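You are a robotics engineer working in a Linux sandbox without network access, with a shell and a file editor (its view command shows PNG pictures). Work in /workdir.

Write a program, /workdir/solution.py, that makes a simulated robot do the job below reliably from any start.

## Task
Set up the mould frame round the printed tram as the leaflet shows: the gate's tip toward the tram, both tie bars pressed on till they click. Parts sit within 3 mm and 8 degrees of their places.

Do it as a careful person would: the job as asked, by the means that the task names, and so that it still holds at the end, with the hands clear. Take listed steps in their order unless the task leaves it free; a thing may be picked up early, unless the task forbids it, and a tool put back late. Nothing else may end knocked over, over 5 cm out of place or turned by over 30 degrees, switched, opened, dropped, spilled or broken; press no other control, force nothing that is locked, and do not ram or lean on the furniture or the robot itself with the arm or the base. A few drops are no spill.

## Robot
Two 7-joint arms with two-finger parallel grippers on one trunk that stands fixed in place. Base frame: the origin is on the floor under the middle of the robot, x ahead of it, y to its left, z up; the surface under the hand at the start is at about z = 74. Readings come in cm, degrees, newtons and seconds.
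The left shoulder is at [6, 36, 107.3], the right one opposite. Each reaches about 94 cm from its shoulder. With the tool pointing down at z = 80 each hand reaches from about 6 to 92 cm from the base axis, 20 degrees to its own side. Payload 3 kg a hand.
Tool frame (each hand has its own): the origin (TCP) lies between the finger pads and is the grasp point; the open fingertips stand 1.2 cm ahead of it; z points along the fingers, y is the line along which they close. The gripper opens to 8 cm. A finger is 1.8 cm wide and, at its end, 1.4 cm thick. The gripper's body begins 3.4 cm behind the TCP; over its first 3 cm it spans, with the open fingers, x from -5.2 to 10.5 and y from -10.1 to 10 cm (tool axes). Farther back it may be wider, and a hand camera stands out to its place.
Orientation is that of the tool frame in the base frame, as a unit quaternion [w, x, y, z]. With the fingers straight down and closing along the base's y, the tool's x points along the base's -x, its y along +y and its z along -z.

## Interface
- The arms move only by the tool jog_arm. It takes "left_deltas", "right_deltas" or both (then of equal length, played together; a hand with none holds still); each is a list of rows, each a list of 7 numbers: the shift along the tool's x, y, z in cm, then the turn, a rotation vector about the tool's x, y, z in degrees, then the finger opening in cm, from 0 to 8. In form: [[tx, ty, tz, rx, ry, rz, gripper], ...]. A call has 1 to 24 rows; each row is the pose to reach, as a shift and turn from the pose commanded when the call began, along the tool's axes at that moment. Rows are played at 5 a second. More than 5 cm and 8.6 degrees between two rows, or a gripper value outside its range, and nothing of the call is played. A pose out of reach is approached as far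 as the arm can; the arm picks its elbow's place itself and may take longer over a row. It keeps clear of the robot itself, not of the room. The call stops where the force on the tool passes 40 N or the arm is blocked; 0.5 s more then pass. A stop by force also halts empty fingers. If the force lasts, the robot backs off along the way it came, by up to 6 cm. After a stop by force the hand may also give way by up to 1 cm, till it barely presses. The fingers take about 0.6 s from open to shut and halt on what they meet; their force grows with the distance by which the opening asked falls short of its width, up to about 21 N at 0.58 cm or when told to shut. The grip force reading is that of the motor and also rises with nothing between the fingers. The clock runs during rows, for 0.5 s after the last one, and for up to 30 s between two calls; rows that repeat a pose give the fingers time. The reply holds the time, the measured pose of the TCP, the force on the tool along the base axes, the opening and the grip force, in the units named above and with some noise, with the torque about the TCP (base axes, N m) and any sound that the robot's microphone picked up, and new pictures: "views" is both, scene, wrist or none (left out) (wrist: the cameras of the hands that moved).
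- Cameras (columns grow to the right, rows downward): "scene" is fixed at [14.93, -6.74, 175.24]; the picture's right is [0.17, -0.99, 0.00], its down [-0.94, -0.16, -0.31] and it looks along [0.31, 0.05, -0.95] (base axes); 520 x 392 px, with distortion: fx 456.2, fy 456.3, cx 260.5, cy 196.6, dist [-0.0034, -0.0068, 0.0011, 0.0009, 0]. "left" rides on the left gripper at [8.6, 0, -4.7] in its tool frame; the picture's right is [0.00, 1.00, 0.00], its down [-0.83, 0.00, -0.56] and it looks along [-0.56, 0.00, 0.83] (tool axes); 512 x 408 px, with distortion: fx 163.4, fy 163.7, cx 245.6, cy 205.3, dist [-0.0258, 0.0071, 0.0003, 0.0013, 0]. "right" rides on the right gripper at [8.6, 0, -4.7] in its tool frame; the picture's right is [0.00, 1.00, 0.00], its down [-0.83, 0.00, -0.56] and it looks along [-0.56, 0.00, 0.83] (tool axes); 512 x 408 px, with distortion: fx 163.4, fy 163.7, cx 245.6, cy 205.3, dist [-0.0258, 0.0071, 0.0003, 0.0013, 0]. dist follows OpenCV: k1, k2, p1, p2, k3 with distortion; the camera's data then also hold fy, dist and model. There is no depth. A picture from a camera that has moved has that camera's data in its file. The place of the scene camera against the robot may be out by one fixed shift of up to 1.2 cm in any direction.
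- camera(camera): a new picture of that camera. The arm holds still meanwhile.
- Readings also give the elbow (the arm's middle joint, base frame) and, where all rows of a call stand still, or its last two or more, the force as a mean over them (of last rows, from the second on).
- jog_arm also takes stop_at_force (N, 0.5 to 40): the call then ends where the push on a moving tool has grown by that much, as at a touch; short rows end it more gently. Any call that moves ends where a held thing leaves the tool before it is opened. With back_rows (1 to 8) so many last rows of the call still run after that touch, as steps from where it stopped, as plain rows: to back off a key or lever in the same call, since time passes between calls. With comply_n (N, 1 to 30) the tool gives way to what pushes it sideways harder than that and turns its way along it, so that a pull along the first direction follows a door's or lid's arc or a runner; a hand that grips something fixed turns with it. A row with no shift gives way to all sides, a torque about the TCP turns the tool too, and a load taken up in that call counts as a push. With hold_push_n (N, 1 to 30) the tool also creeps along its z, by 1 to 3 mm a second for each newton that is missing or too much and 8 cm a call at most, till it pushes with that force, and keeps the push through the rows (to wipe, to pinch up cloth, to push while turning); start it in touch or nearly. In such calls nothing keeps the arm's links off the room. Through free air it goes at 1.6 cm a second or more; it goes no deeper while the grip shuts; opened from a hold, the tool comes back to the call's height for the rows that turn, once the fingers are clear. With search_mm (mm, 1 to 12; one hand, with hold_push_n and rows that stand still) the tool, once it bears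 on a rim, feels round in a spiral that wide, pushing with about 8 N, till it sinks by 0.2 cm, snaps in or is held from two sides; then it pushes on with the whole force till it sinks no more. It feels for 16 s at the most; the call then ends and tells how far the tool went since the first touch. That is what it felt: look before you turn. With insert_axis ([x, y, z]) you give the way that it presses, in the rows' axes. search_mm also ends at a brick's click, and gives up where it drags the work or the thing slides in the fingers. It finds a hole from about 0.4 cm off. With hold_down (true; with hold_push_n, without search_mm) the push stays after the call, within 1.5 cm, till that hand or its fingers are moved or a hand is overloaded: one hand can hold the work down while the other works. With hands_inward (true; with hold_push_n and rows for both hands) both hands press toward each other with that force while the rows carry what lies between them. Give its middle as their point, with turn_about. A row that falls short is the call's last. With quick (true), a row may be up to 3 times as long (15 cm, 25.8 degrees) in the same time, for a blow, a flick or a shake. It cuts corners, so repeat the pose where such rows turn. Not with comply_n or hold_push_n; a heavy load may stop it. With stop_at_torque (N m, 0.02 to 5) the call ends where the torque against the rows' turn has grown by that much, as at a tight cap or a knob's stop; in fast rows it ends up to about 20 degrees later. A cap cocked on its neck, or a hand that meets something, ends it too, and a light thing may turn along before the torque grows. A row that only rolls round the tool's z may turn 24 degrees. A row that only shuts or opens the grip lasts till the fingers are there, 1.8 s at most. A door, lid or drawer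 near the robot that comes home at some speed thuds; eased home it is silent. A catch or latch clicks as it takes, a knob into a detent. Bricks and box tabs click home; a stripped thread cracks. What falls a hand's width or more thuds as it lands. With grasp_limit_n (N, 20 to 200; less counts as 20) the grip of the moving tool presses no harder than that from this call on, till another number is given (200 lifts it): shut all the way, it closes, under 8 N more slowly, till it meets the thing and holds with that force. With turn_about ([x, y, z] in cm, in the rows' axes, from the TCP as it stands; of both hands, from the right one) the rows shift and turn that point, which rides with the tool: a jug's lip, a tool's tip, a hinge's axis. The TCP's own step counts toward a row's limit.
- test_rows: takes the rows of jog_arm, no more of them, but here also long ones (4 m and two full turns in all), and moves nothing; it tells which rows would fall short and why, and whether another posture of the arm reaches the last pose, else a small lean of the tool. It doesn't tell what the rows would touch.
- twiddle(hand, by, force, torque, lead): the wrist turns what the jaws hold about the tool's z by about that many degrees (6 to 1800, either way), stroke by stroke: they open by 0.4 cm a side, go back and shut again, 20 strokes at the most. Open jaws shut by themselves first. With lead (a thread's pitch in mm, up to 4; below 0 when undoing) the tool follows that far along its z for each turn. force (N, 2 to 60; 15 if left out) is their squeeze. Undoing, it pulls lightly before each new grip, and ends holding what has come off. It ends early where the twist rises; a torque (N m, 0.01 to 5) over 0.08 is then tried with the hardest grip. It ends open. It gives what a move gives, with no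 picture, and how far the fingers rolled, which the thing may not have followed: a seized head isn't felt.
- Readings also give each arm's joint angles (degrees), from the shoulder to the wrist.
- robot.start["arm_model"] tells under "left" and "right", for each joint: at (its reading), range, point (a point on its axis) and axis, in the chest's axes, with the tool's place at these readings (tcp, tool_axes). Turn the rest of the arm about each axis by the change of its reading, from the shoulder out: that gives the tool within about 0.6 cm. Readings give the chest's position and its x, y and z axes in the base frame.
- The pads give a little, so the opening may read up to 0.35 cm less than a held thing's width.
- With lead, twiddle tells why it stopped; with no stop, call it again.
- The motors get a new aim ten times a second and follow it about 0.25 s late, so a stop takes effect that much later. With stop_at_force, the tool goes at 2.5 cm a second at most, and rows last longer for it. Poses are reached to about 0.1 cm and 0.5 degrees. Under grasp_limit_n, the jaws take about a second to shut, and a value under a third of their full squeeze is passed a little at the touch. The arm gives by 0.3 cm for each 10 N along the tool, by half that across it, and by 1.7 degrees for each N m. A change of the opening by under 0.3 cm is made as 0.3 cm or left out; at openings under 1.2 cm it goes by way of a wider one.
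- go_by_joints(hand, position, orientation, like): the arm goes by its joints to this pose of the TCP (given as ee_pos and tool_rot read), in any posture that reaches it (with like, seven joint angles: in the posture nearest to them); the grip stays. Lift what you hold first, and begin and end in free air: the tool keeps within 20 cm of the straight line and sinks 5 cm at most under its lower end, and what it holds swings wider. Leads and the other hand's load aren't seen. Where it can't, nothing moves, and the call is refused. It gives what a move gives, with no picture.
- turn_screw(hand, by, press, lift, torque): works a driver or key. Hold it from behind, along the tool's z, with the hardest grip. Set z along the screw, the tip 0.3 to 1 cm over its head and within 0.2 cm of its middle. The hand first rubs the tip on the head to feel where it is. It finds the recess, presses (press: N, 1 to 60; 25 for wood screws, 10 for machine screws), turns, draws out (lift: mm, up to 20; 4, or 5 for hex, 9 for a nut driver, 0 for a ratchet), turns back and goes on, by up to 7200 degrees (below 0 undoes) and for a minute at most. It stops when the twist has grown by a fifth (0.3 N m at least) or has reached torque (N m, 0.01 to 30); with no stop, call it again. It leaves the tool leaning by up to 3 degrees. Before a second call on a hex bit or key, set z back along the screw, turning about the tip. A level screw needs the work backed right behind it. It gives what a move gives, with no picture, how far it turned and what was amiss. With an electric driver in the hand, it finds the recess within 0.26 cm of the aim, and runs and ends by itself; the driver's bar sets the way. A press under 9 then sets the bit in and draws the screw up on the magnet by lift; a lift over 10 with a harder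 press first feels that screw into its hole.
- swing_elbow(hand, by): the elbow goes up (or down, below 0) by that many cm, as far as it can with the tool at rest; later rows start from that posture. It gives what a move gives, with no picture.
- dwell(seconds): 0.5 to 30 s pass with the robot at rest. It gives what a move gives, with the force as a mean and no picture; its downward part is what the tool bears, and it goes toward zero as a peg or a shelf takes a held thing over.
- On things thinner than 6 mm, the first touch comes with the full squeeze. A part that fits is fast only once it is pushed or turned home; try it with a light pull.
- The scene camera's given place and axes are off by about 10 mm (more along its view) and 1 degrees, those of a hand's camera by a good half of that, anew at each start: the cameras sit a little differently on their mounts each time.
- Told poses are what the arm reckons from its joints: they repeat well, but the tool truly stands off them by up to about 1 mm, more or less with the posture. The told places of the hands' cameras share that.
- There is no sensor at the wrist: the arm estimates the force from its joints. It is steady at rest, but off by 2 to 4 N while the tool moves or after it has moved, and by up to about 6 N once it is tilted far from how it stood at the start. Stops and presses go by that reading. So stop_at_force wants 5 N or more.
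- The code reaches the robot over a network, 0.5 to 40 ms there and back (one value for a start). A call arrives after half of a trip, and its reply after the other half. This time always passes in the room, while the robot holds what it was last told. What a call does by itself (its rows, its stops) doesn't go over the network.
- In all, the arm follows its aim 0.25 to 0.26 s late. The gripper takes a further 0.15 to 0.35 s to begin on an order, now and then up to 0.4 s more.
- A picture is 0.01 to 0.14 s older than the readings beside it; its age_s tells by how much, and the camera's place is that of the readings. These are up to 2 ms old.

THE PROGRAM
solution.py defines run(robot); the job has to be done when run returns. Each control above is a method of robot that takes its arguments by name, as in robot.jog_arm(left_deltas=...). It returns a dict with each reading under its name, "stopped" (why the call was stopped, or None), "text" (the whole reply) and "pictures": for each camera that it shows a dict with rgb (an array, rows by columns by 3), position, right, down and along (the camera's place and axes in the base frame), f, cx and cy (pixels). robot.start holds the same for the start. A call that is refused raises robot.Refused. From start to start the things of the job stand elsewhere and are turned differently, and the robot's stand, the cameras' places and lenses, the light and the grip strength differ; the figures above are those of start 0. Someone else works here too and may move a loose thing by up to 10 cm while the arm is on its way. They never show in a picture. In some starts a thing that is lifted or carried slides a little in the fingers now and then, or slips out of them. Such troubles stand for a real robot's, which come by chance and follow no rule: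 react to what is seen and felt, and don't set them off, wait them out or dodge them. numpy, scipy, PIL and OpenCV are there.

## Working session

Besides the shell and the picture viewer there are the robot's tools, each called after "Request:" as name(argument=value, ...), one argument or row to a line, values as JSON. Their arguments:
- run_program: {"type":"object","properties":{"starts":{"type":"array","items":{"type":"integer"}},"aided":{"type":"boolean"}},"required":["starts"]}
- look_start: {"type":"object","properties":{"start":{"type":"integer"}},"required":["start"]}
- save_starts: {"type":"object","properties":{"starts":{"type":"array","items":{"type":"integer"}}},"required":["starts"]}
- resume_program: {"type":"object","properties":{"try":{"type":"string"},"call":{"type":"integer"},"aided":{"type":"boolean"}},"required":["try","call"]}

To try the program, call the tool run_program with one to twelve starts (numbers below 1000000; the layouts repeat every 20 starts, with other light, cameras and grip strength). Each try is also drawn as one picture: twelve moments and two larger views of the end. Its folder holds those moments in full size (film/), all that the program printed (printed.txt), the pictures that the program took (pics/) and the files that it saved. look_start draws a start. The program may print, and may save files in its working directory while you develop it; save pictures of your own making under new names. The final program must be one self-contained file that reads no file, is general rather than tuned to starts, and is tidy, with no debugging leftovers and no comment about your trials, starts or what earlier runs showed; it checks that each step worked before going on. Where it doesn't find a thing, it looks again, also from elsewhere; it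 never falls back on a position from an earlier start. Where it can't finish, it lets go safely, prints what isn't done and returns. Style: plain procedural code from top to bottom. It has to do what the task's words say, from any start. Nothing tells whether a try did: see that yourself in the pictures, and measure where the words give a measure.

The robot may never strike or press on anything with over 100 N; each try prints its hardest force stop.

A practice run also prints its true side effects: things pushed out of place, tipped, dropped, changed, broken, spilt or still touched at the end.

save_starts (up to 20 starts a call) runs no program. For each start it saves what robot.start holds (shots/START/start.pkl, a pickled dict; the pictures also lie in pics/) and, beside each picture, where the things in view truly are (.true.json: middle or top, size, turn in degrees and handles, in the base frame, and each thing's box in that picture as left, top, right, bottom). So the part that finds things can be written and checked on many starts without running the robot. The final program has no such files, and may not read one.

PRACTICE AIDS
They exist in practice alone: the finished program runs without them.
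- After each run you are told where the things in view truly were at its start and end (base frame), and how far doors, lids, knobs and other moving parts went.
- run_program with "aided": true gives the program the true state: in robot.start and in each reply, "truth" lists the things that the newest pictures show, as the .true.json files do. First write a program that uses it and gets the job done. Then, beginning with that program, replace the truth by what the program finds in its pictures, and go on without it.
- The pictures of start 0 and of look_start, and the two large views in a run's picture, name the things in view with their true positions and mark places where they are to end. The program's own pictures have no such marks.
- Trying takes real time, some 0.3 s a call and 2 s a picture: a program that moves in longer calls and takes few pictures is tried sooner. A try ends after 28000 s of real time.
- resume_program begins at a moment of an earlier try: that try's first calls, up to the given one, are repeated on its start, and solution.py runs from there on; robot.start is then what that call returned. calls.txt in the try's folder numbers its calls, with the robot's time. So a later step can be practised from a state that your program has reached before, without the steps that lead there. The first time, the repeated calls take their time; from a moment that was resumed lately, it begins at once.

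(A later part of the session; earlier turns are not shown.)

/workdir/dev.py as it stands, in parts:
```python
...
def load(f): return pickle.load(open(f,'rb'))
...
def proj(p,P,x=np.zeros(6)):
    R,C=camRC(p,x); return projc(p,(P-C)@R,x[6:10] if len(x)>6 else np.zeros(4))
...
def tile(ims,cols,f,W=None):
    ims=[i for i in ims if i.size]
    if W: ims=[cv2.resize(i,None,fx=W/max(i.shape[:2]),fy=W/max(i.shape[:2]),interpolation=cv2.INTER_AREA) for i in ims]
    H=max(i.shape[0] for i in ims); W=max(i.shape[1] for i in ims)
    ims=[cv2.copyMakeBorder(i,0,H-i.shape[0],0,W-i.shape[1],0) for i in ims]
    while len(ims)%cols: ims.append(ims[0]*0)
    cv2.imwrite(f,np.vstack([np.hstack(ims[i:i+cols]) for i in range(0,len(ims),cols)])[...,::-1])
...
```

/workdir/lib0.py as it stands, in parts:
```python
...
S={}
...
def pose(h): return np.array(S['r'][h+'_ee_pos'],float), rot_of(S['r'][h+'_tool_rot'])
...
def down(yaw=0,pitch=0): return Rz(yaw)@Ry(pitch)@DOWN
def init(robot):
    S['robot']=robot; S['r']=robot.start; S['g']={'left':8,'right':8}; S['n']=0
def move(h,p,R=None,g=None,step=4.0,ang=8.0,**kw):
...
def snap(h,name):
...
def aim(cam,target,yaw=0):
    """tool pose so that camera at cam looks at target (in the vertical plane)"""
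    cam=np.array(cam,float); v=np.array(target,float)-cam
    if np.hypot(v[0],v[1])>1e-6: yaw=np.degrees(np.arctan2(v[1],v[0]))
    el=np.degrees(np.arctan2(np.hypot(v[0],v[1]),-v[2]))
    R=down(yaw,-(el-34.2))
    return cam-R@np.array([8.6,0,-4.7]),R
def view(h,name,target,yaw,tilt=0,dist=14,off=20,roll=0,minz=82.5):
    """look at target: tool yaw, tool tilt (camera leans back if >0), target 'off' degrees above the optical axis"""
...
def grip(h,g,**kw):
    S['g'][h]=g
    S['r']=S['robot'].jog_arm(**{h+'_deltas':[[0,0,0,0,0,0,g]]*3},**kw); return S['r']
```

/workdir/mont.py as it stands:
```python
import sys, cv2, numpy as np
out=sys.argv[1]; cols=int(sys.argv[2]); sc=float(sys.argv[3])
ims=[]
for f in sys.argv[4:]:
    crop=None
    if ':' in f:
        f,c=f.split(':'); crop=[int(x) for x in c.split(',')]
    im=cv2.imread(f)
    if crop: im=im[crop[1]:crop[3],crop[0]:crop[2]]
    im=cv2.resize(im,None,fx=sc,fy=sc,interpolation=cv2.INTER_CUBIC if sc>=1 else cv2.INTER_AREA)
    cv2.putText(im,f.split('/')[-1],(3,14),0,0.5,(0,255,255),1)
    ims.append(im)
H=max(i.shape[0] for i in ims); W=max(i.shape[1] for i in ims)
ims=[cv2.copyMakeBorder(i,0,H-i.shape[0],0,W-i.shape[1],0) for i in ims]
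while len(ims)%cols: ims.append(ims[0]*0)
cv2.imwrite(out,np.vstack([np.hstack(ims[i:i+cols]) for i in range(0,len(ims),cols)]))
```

```bash
cd /workdir; cat $(ls -d runs/* | tail -1)/printed.txt
```

```text
arrive [-0.05  0.01 -0.07] [-0.1 -0.5  0.4] [0.1, 0.1, -0.2] 4.8
still [-0.03  0.   -0.07] [ 0.1 -0.5  0.4] [0.3, -0.1, -0.2] 5.5
still [-0.03  0.   -0.07] [-0.1 -0.5  0.4] [0.3, -0.1, -0.4] 6.3
still [-0.03  0.   -0.07] [-0.1 -0.5  0.4] [0.3, -0.1, -0.4] 7.0
x0.02 [-0.03  0.   -0.07] [-0.1 -0.5  0.4] [0.2, -0.1, -0.4] 7.8
x0.02 [ 0.03  0.02 -0.08] [-0.1 -0.5  0.4] [1.1, 1.2, -0.3] 8.5
x0.02 [ 0.03  0.03 -0.07] [-0.1 -0.5  0.4] [1.1, 1.3, -0.4] 9.2
x0.02 [ 0.03  0.03 -0.08] [-0.1 -0.5  0.4] [1.1, 1.1, -0.3] 10.0
x0.02 [ 0.14 -0.03 -0.06] [-0.1 -0.5  0.4] [-0.1, 0.4, -0.5] 10.7
x0.02 [ 0.13 -0.03 -0.07] [ 0.1 -0.5  0.4] [0.0, 0.4, -0.6] 11.4
x-0.04 [ 0.13 -0.03 -0.07] [-0.1 -0.5  0.4] [-0.2, 0.5, -0.6] 12.2
x-0.04 [ 0.04  0.05 -0.07] [-0.1 -0.5  0.4] [0.0, 0.1, -0.6] 12.9
x-0.04 [ 0.05  0.05 -0.07] [-0.1 -0.5  0.4] [0.0, 0.1, -0.5] 13.6
x0.07 [ 0.05  0.05 -0.08] [-0.1 -0.5  0.4] [-0.1, 0.0, -0.6] 14.4
x0.07 [ 0.13 -0.04 -0.07] [-0.1 -0.5  0.4] [0.3, -0.3, 0.7] 15.1
x-0.07 [ 0.04  0.04 -0.06] [ 0.1 -0.5  0.4] [-0.5, -0.2, 1.2] 15.8
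x-0.07 [ 0.05  0.04 -0.05] [-0.1 -0.5  0.4] [-0.5, -0.2, 1.2] 16.6
x0.12 [ 0.14 -0.02 -0.06] [-0.1 -0.5  0.4] [-0.2, -0.1, 0.2] 17.3
x0.12 [ 0.28  0.01 -0.07] [ 0.1 -0.5  0.4] [-0.3, 0.8, 0.4] 18.0
x-0.12 [ 0.09 -0.03 -0.06] [ 0.  -0.4  0.4] [0.5, 0.8, -0.3] 18.8
x-0.12 [ 0.03  0.08 -0.08] [ 0.1 -0.5  0.4] [0.2, -0.4, 0.6] 19.5
x0.25 [ 0.26  0.04 -0.08] [ 0.1 -0.5  0.4] [0.0, 1.0, 0.1] 20.2
x-0.25 [ 0.02  0.07 -0.08] [-0.1 -0.5  0.4] [-0.2, 0.4, 0.7] 21.0
rz0.1 [ 0.04  0.05 -0.09] [ 0.1 -0.5  0.4] [-0.2, 0.4, 0.7] 21.7
rz0.1 [ 0.04  0.05 -0.09] [-0.1 -0.5  0.4] [-0.3, 0.4, 0.7] 22.4
rz0.1 [ 0.04  0.05 -0.09] [-0.1 -0.5  0.4] [-0.2, 0.4, 0.7] 23.2
rz0.1 [ 0.04  0.05 -0.09] [-0.1 -0.5  0.4] [-0.2, 0.4, 0.7] 23.9
rz-0.2 [ 0.04  0.05 -0.09] [-0.1 -0.5  0.4] [-0.2, 0.5, 0.8] 24.7
rz-0.2 [ 0.04  0.05 -0.09] [-0.1 -0.5  0.4] [-0.2, 0.4, 0.8] 25.4
rz-0.2 [-0.04 -0.05 -0.06] [ 0.  -0.4 -0.2] [-0.3, -0.4, -0.1] 26.1
rz0.6 [-0.03 -0.04 -0.05] [-0.1 -0.5  0.7] [-0.6, -1.1, -0.3] 26.9
rz-0.4 [-0.03 -0.04 -0.06] [ 0.1 -0.5  0.2] [-0.7, -1.3, -0.6] 27.6
up-down x0 [ 0.02  0.02 -0.07] [ 0.1 -0.5  0.2] [0.5, 0.0, 0.6] 29.1
up-down x0.02 [ 0.    0.03 -0.07] [ 0.1 -0.5  0.2] [-0.3, -0.1, -0.1] 30.7
up-down x0.02 [ 0.08 -0.03 -0.09] [ 0.1 -0.5  0.2] [0.5, 0.1, -0.1] 32.2
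up-down x0.02 [ 0.08 -0.03 -0.04] [ 0.1 -0.5  0.2] [-1.0, -0.9, 0.5] 33.7
up-down x0.02 [ 0.09 -0.03 -0.06] [ 0.1 -0.5  0.2] [-1.0, -0.7, 0.2] 35.3
up-down x0.02 [ 0.12  0.05 -0.05] [ 0.1 -0.5  0.2] [0.0, -1.1, 2.0] 36.8
up-down x-0.03 [ 0.06 -0.01 -0.07] [ 0.1 -0.5  0.2] [1.3, -0.6, 1.5] 38.3
up-down x-0.03 [ 0.06  0.01 -0.02] [ 0.1 -0.5  0.2] [-0.8, -1.3, 0.1] 39.9
up-down x-0.03 [-0.02  0.05 -0.07] [ 0.1 -0.5  0.2] [0.3, -0.7, 1.0] 41.4
up-down x0 [-0.01  0.04 -0.05] [ 0.1 -0.5  0.2] [-0.3, -1.1, 0.1] 43.0
up-down x0 [-0.    0.02 -0.04] [ 0.1 -0.5  0.2] [-0.4, -1.6, -0.6] 44.5
up-down x0 [-0.02  0.02 -0.08] [ 0.1 -0.5  0.2] [0.0, -0.4, 0.3] 46.0
up-down rz0 [ 0.04  0.01 -0.04] [ 0.1 -0.5  0.2] [-0.2, 0.9, 1.2] 47.5
up-down rz0.1 [ 0.04  0.02 -0.05] [ 0.1 -0.6  0.2] [1.2, -1.1, 1.1] 49.1
up-down rz0.1 [ 0.04  0.01 -0.07] [-0.2 -0.5  0.8] [0.0, -0.1, 0.6] 50.6
up-down rz0.1 [ 0.03  0.01 -0.04] [ 0.1 -0.2  0.7] [-0.7, 0.5, 0.1] 52.2
up-down rz0.1 [ 0.01 -0.   -0.08] [ 0.1 -0.3  0.8] [-0.2, -1.4, 1.2] 53.7
up-down rz-0.2 [ 0.03  0.05 -0.03] [ 0.3 -0.4  0.4] [0.4, 0.7, 1.6] 55.2
up-down rz-0.2 [ 0.02  0.02 -0.06] [-0.2 -0.1  0.1] [-0.2, -1.2, 0.4] 56.8
down [-0.    0.02  0.18] [-0.1 -0.3  0.1] [0.6, -0.8, 0.7] 57.5
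down [0.01 0.01 0.55] [-0.1 -0.3  0.1] [0.0, 0.8, 0.5] 58.2
down [ 0.01 -0.01  0.8 ] [-0.1 -0.2  0.1] [-0.2, 0.7, 1.4] 59.0
down [-0.01 -0.01  1.15] [-0.1 -0.2  0.1] [-0.2, 0.3, 0.4] 59.7
down [-0.01 -0.01  1.45] [-0.1 -0.2  0.1] [0.2, -0.8, 0.9] 60.4
down [-0.02  0.02  1.75] [-0.1 -0.3  0.1] [-0.3, -0.3, 0.3] 61.2
```

```bash
cd /workdir; cat > o3.py <<'E'
from fb import *
D,q,x,pv=load('basefit2.pkl')
def oview(p,c,yaw,z,hu,hv,res,grid=1):
    u=np.arange(-hu,hu,res); v=np.arange(hv,-hv,-res); U,V=np.meshgrid(u,v)
    Ro=Rot.from_euler('z',yaw,degrees=True).as_matrix()
    W=np.stack([U,V,U*0+z],-1)@Ro.T+[*c,74]
    uv=proj(p,W,x).astype(np.float32)
    im=cv2.remap(p['rgb'],uv[...,0],uv[...,1],cv2.INTER_CUBIC)
    for t in np.arange(-np.floor(hu),hu,grid):
        for s in np.arange(-np.floor(hv),hv,grid): cv2.drawMarker(im,(int(round((t+hu)/res)),int(round((hv-s)/res))),(0,0,255) if t==0 and s==0 else (255,255,255),0,7)
    return im
if __name__=='__main__':
    L=lambda n:load(f'runs/004_start0/{n}.pkl')
    tile([oview(L(n),[66.2,-24.2],-96,1.7,8,4,0.017) for n in['bed2','bed3','bed0','bed5']],2,'v/a.png')
    tile([oview(L(n),[67.8,-6.8],36,z,3,2,0.013) for n in['gate0','gate5'] for z in (1.9,1.2)]+[oview(L(n),[60.8,2.5],73,2.15,3,2,0.013) for n in['b18','b20','b19','b01']],4,'v/b.png')
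E
python3 o3.py
```

```text
(no output)
```

View /workdir/v/a.png

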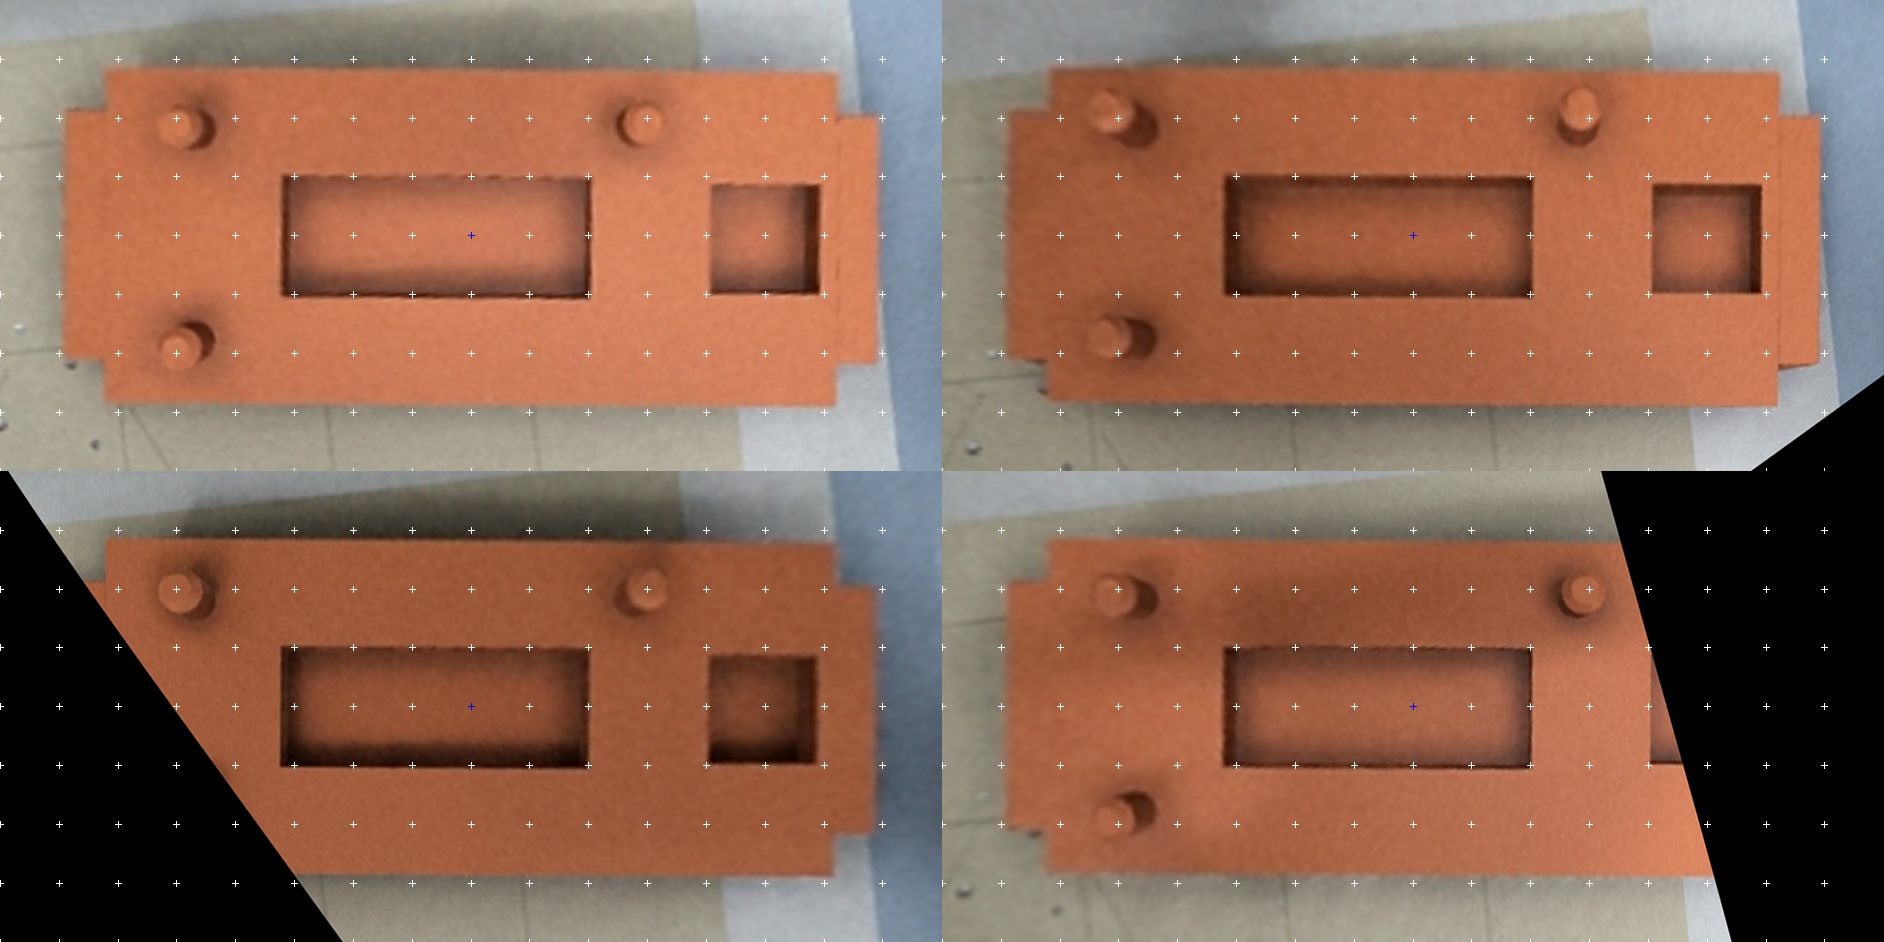

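View /workdir/v/b.png

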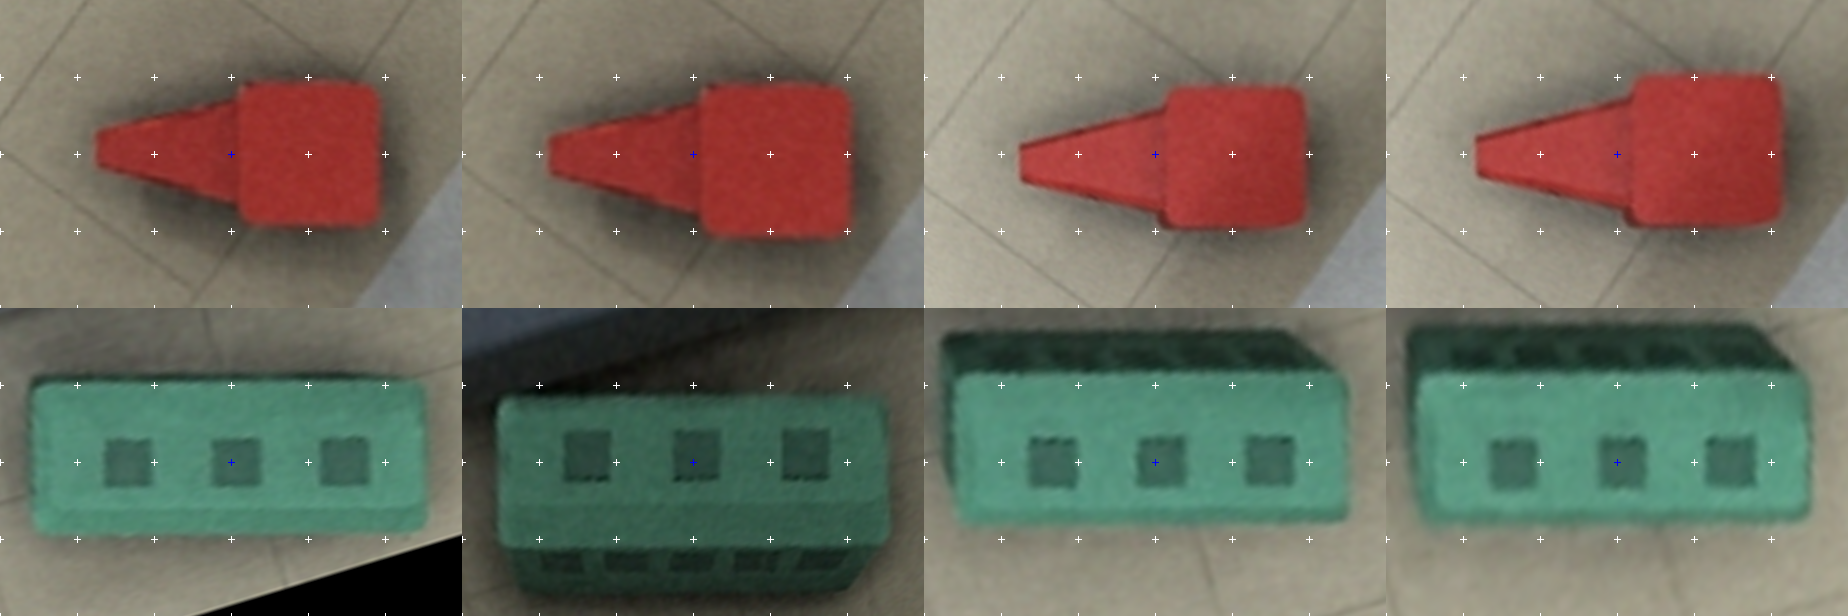

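```bash
cd /workdir; cat > main0.py <<'E'
def run(robot):
    init(robot)
    move('right',[45,-45,105],down())
    B=[52.8,0,76]; k=0
    for yaw in [60,0,-45,-90,-135,-180]:
        for tilt,off,dist in [(0,15,17),(-15,15,21)]:
            view('left',f'b{k:02d}',B,yaw,tilt,dist,off); k+=1
    W=[43,18,77]; k=0
    for yaw,tilt,off,T in [(-152,0,15,W),(-152,10,0,[47.7,20.3,77]),(-110,0,10,W),(-62,0,15,W),(-62,15,0,[45,20,77]),(-20,0,10,W),(28,0,15,W),(28,10,0,[38,15,77]),(70,0,10,W),(28,0,25,W)]:
        view('left',f'w{k}',T,yaw,tilt,13,off,minz=81.5); k+=1
    S['yawleft']=28
    for k,(yaw,tilt,off) in enumerate([(55,0,25),(55,0,0),(-35,0,5),(-80,0,15)]):
        view('left',f'tieb{k}',[66,24,75],yaw,tilt,8,off,minz=82)
    # wall in the hand
    c=[47.7,20.3]; R=down(-62)
    move('left',[*c,90],R,g=2.5); move('left',[*c,83],R); move('left',[*c,83],R); snap('left','wall_pre')
    r=move('left',[*c,79],R,stop_at_force=8); print(r['stopped']); r=grip('left',0); print(r['left_grip_width']); snap('left','wall_grip')
    r=move('left',[*c,83],R,stop_at_force=15); print(r['stopped'],r['left_wrist_force']); move('left',[*c,90],R); snap('left','wall_held')
    move('left',[50,20,92],down(0))
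    move('right',[45,-25,95],down(90)); 
    p,Rl=aim([50,2,88],[50,20,88]); move('right',p+[0,-10,3],Rl); move('right',p,Rl); snap('right','wall_side')
    move('right',[45,-25,100],down(90)); 
    move('left',[*c,90],R); move('left',[*c,83],R);move('left',[*c,83],R); r=move('left',[*c,78.5],R,stop_at_force=8); print(r['stopped'],r['left_ee_pos']); grip('left',2.5); move('left',[*c,90],R)
    move('left',[45,45,105],down())
    S['yawright']=90
    for k,(yaw,tilt,off) in enumerate([(66,0,25),(66,0,0),(20,0,5),(-24,0,15),(-24,10,-10),(120,0,15)]):
        view('right',f'tie{k}',[41.5,-10.3,75],yaw,tilt,8,off,minz=79)
    for name,c,yaw,z,w in [('gate',[68.6,-6.2],36,76,4),('tram',[60.8,2.5],73,77.6,4)]:
        move('right',[*c,92],down(yaw),g=w)
        move('right',[*c,80],down(yaw));move('right',[*c,80],down(yaw))
        snap('right',name+'_pre')
        r=move('right',[*c,75.5 if name=='gate' else 76.2],down(yaw),stop_at_force=8); print(r['stopped'],r['right_ee_pos'],r['right_wrist_force'])
        snap('right',name+'_at')
        r=grip('right',0); print(r['right_grip_width'])
        p0=pose('right')[0]
        move('right',[*c,90],down(yaw))
        snap('right',name+'_held')
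        move('right',[50,0,92],down(0))
        p,Rl=aim([50,22,89],[50,0,89]); move('left',p+[0,10,8],Rl); move('left',p,Rl); snap('left',name+'_side')
        move('left',p+[0,15,8],Rl)
        move('right',[*c,90],down(yaw)); move('right',p0+[0,0,2],down(yaw)); r=move('right',p0-[0,0,.5],down(yaw),stop_at_force=5)
        grip('right',w); move('right',[*c,90],down(yaw))
    snap('right','end')
E
cat lib0.py main0.py > solution.py
```

```text
(no output)
```

Request:
run_program(
  starts=[0],
)

```text
start 0: the program ran to its end; ended at 235 s after 224 calls; force stops 3, the hardest at 40 N; side effects: none; picture: runs/007_start0/film.png
truly, at the start (base frame, cm): parting bed middle [66.2, -24.2, 75.1], turned -96.0 degrees; printed tram middle [60.8, 2.5, 75.1], turned 73.0 degrees; pouring gate middle [67.8, -6.8, 74.9], turned 36.0 degrees; locating cone middle [58.8, -12.8, 74.8], turned -63.0 degrees; locating cone middle [40.1, -16.6, 74.8], turned 0.0 degrees; locating cone middle [48.1, -21.7, 74.8], turned -35.0 degrees; long mould wall middle [47.7, 20.3, 77.3], turned -62.0 degrees; long mould wall middle [43.6, 18.2, 77.3], turned -62.0 degrees; short mould wall middle [39.5, 16.0, 77.3], turned -62.0 degrees; short mould wall middle [35.5, 13.9, 77.3], turned -62.0 degrees; tie bar middle [66.0, 24.0, 74.6], turned -35.0 degrees; tie bar middle [41.5, -10.3, 74.6], turned -24.0 degrees; slotted block middle [41.6, 17.1, 74.9], turned -62.0 degrees; green plug middle [55.2, 40.7, 74.7], turned -90.0 degrees; green lead middle [43.6, 44.0, 74.3]; green plug middle [55.2, 47.3, 74.7], turned -90.0 degrees
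truly, at the end (base frame, cm): parting bed middle [66.2, -24.2, 75.1], turned -96.0 degrees; printed tram middle [61.6, 2.2, 75.1], turned 73.0 degrees; pouring gate middle [67.7, -6.7, 74.9], turned 36.0 degrees; locating cone middle [58.8, -12.8, 74.8], turned -63.0 degrees; locating cone middle [40.1, -16.6, 74.8], turned 0.0 degrees; locating cone middle [48.1, -21.7, 74.8], turned -35.0 degrees; long mould wall middle [47.6, 20.4, 77.3], turned -62.0 degrees; long mould wall middle [43.6, 18.2, 77.3], turned -62.0 degrees; short mould wall middle [39.5, 16.0, 77.3], turned -62.0 degrees; short mould wall middle [35.5, 13.9, 77.3], turned -62.0 degrees; tie bar middle [66.0, 24.0, 74.6], turned -35.0 degrees; tie bar middle [41.5, -10.3, 74.6], turned -24.0 degrees; mould leaflet middle [82.8, -1.9, 87.3], turned -85.0 degrees; slotted block middle [41.5, 17.1, 74.9], turned -62.0 degrees; green plug middle [55.2, 40.7, 74.7], turned -90.0 degrees; green lead middle [43.6, 44.0, 74.3]
tieb0 off 3.1185894533963467 stopped in row 2 (left hand): the force on the tool passed its limit at 40 N (the readings are from after the stop); the commanded pose is now the measured one
None
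0.37
None [-0.8, 1.3, -0.2]
stopped in row 2 (left hand): the force on the tool changed by as much as was asked; the commanded pose now lies on the row's line, as far along as the tool got [47.76, 20.2, 78.92]
tie0 off 1.4202041816402362 stopped in row 3 (right hand): the force on the tool passed its limit at 40 N (the readings are from after the stop); the commanded pose is now the measured one
tie3 off 1.2976822338922875 stopped in row 3 (right hand): the force on the tool passed its limit at 40 N (the readings are from after the stop); the commanded pose is now the measured one
None [68.62, -6.15, 75.5] [0.6, 0.1, 0.5]
1.74
stopped in row 1 (right hand): the force on the tool changed by as much as was asked; the commanded pose now lies on the row's line, as far along as the tool got [60.8, 2.4, 76.51] [0.6, 0.5, 0.0]
1.92
```

```bash
cd /workdir/runs/007_start0; python3 ../../mont.py ../../v/a.png 5 0.78 w0.png w1.png w3.png w4.png w6.png w7.png wall_pre.png wall_grip.png wall_held.png wall_side.png gate_pre.png gate_at.png gate_held.png gate_side.png tie1.png tram_pre.png tram_at.png tram_held.png tram_side.png tie4.png
```

```text
(no output)
```

View /workdir/v/a.png

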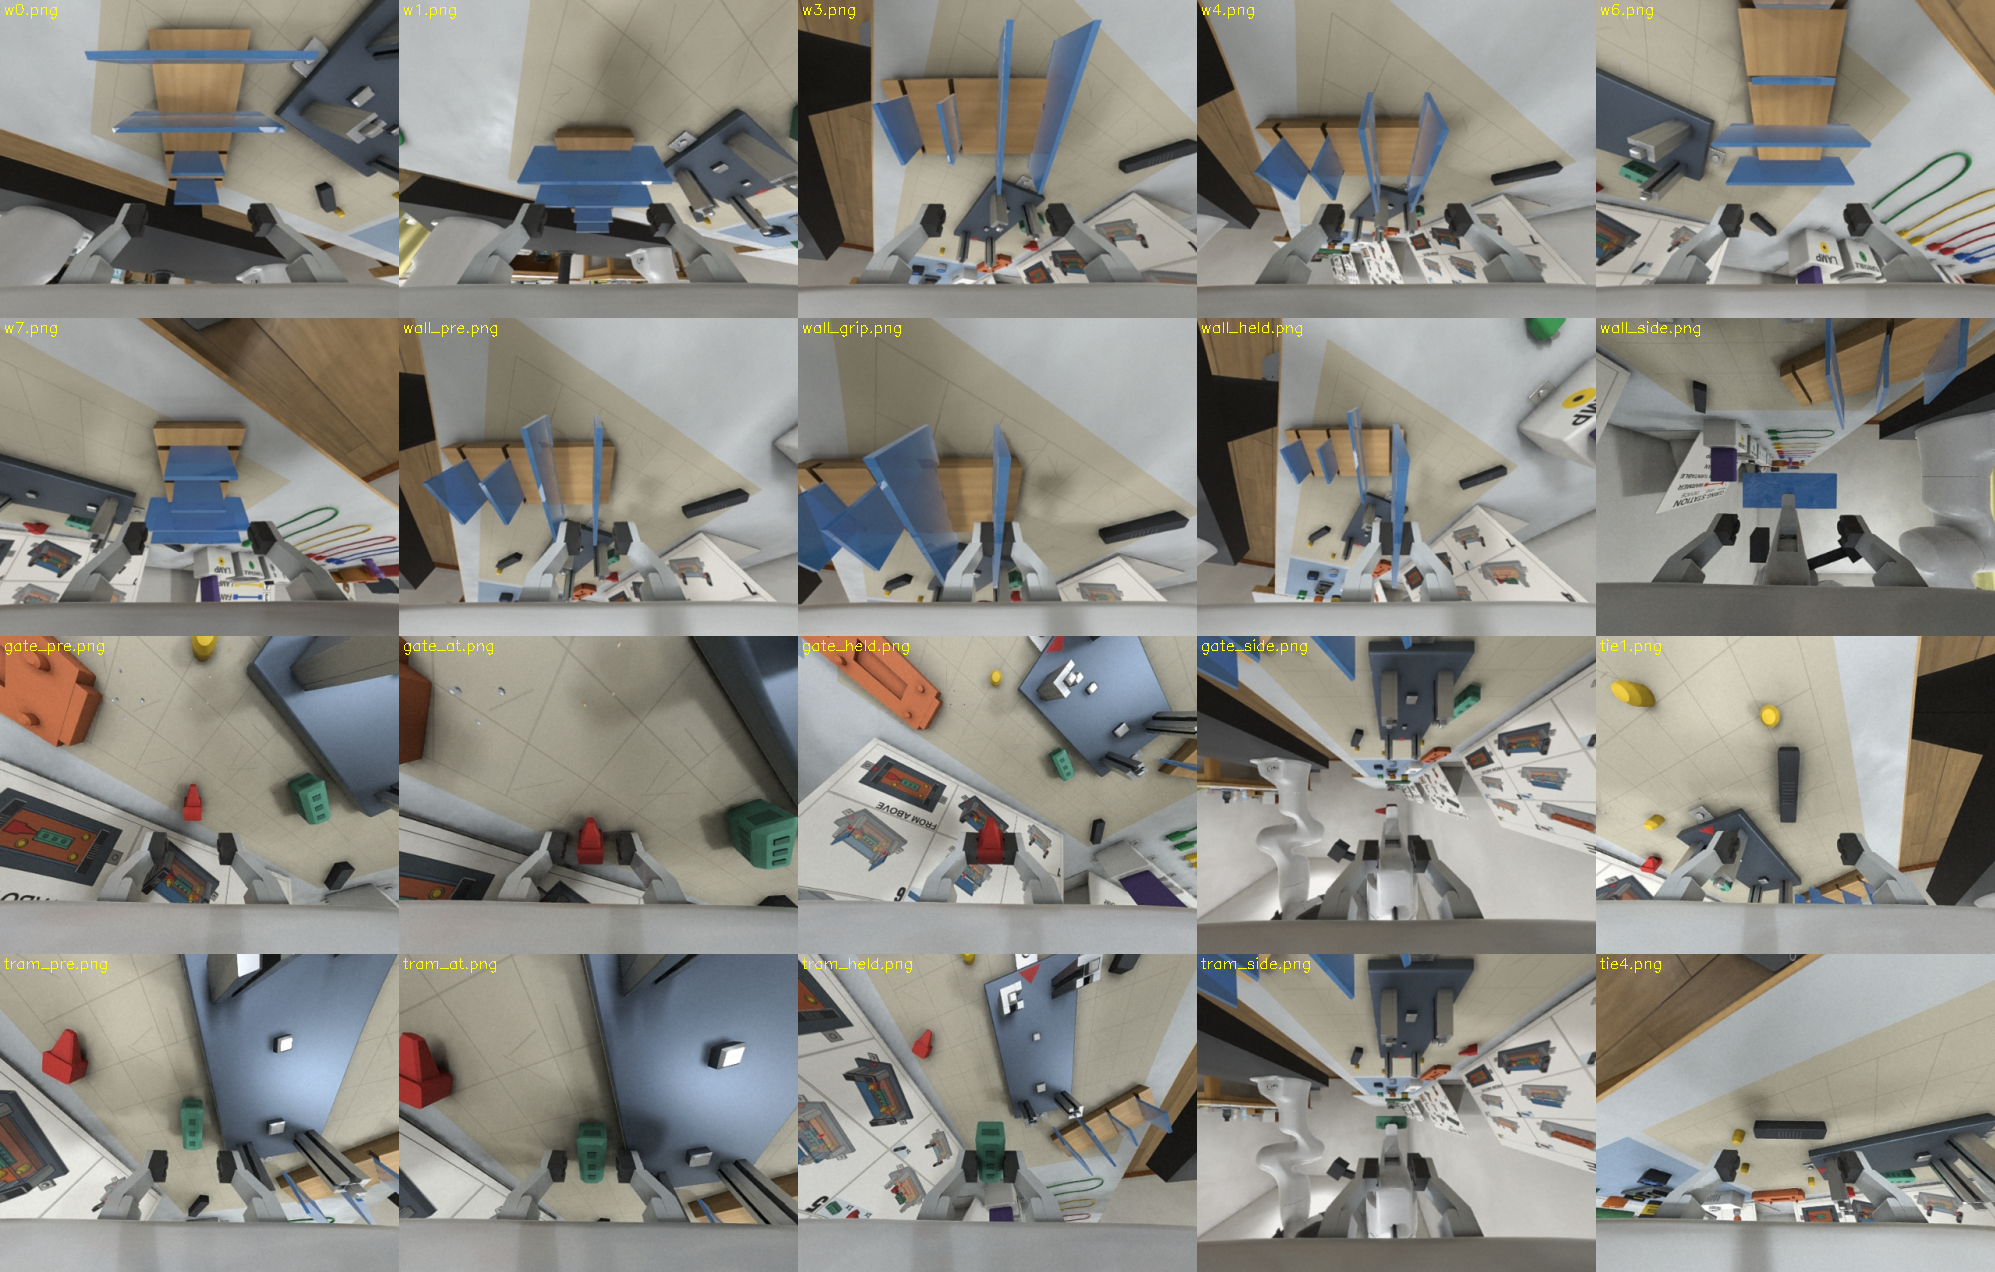

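```bash
cd /workdir/runs/007_start0; python3 ../../mont.py ../../v/a.png 4 3.6 wall_side.png:180,170,320,280 w1.png:130,150,270,260 wall_held.png:180,115,320,225 w3.png:230,10,370,120 gate_side.png:180,180,320,290 tram_side.png:180,180,320,290 gate_at.png:180,200,320,310 tram_at.png:180,200,320,310 tram_at.png:0,95,140,205  gate_at.png:372,200,512,310 gate_held.png:180,200,320,310 tram_held.png:180,200,320,310
```

```text
(no output)
```

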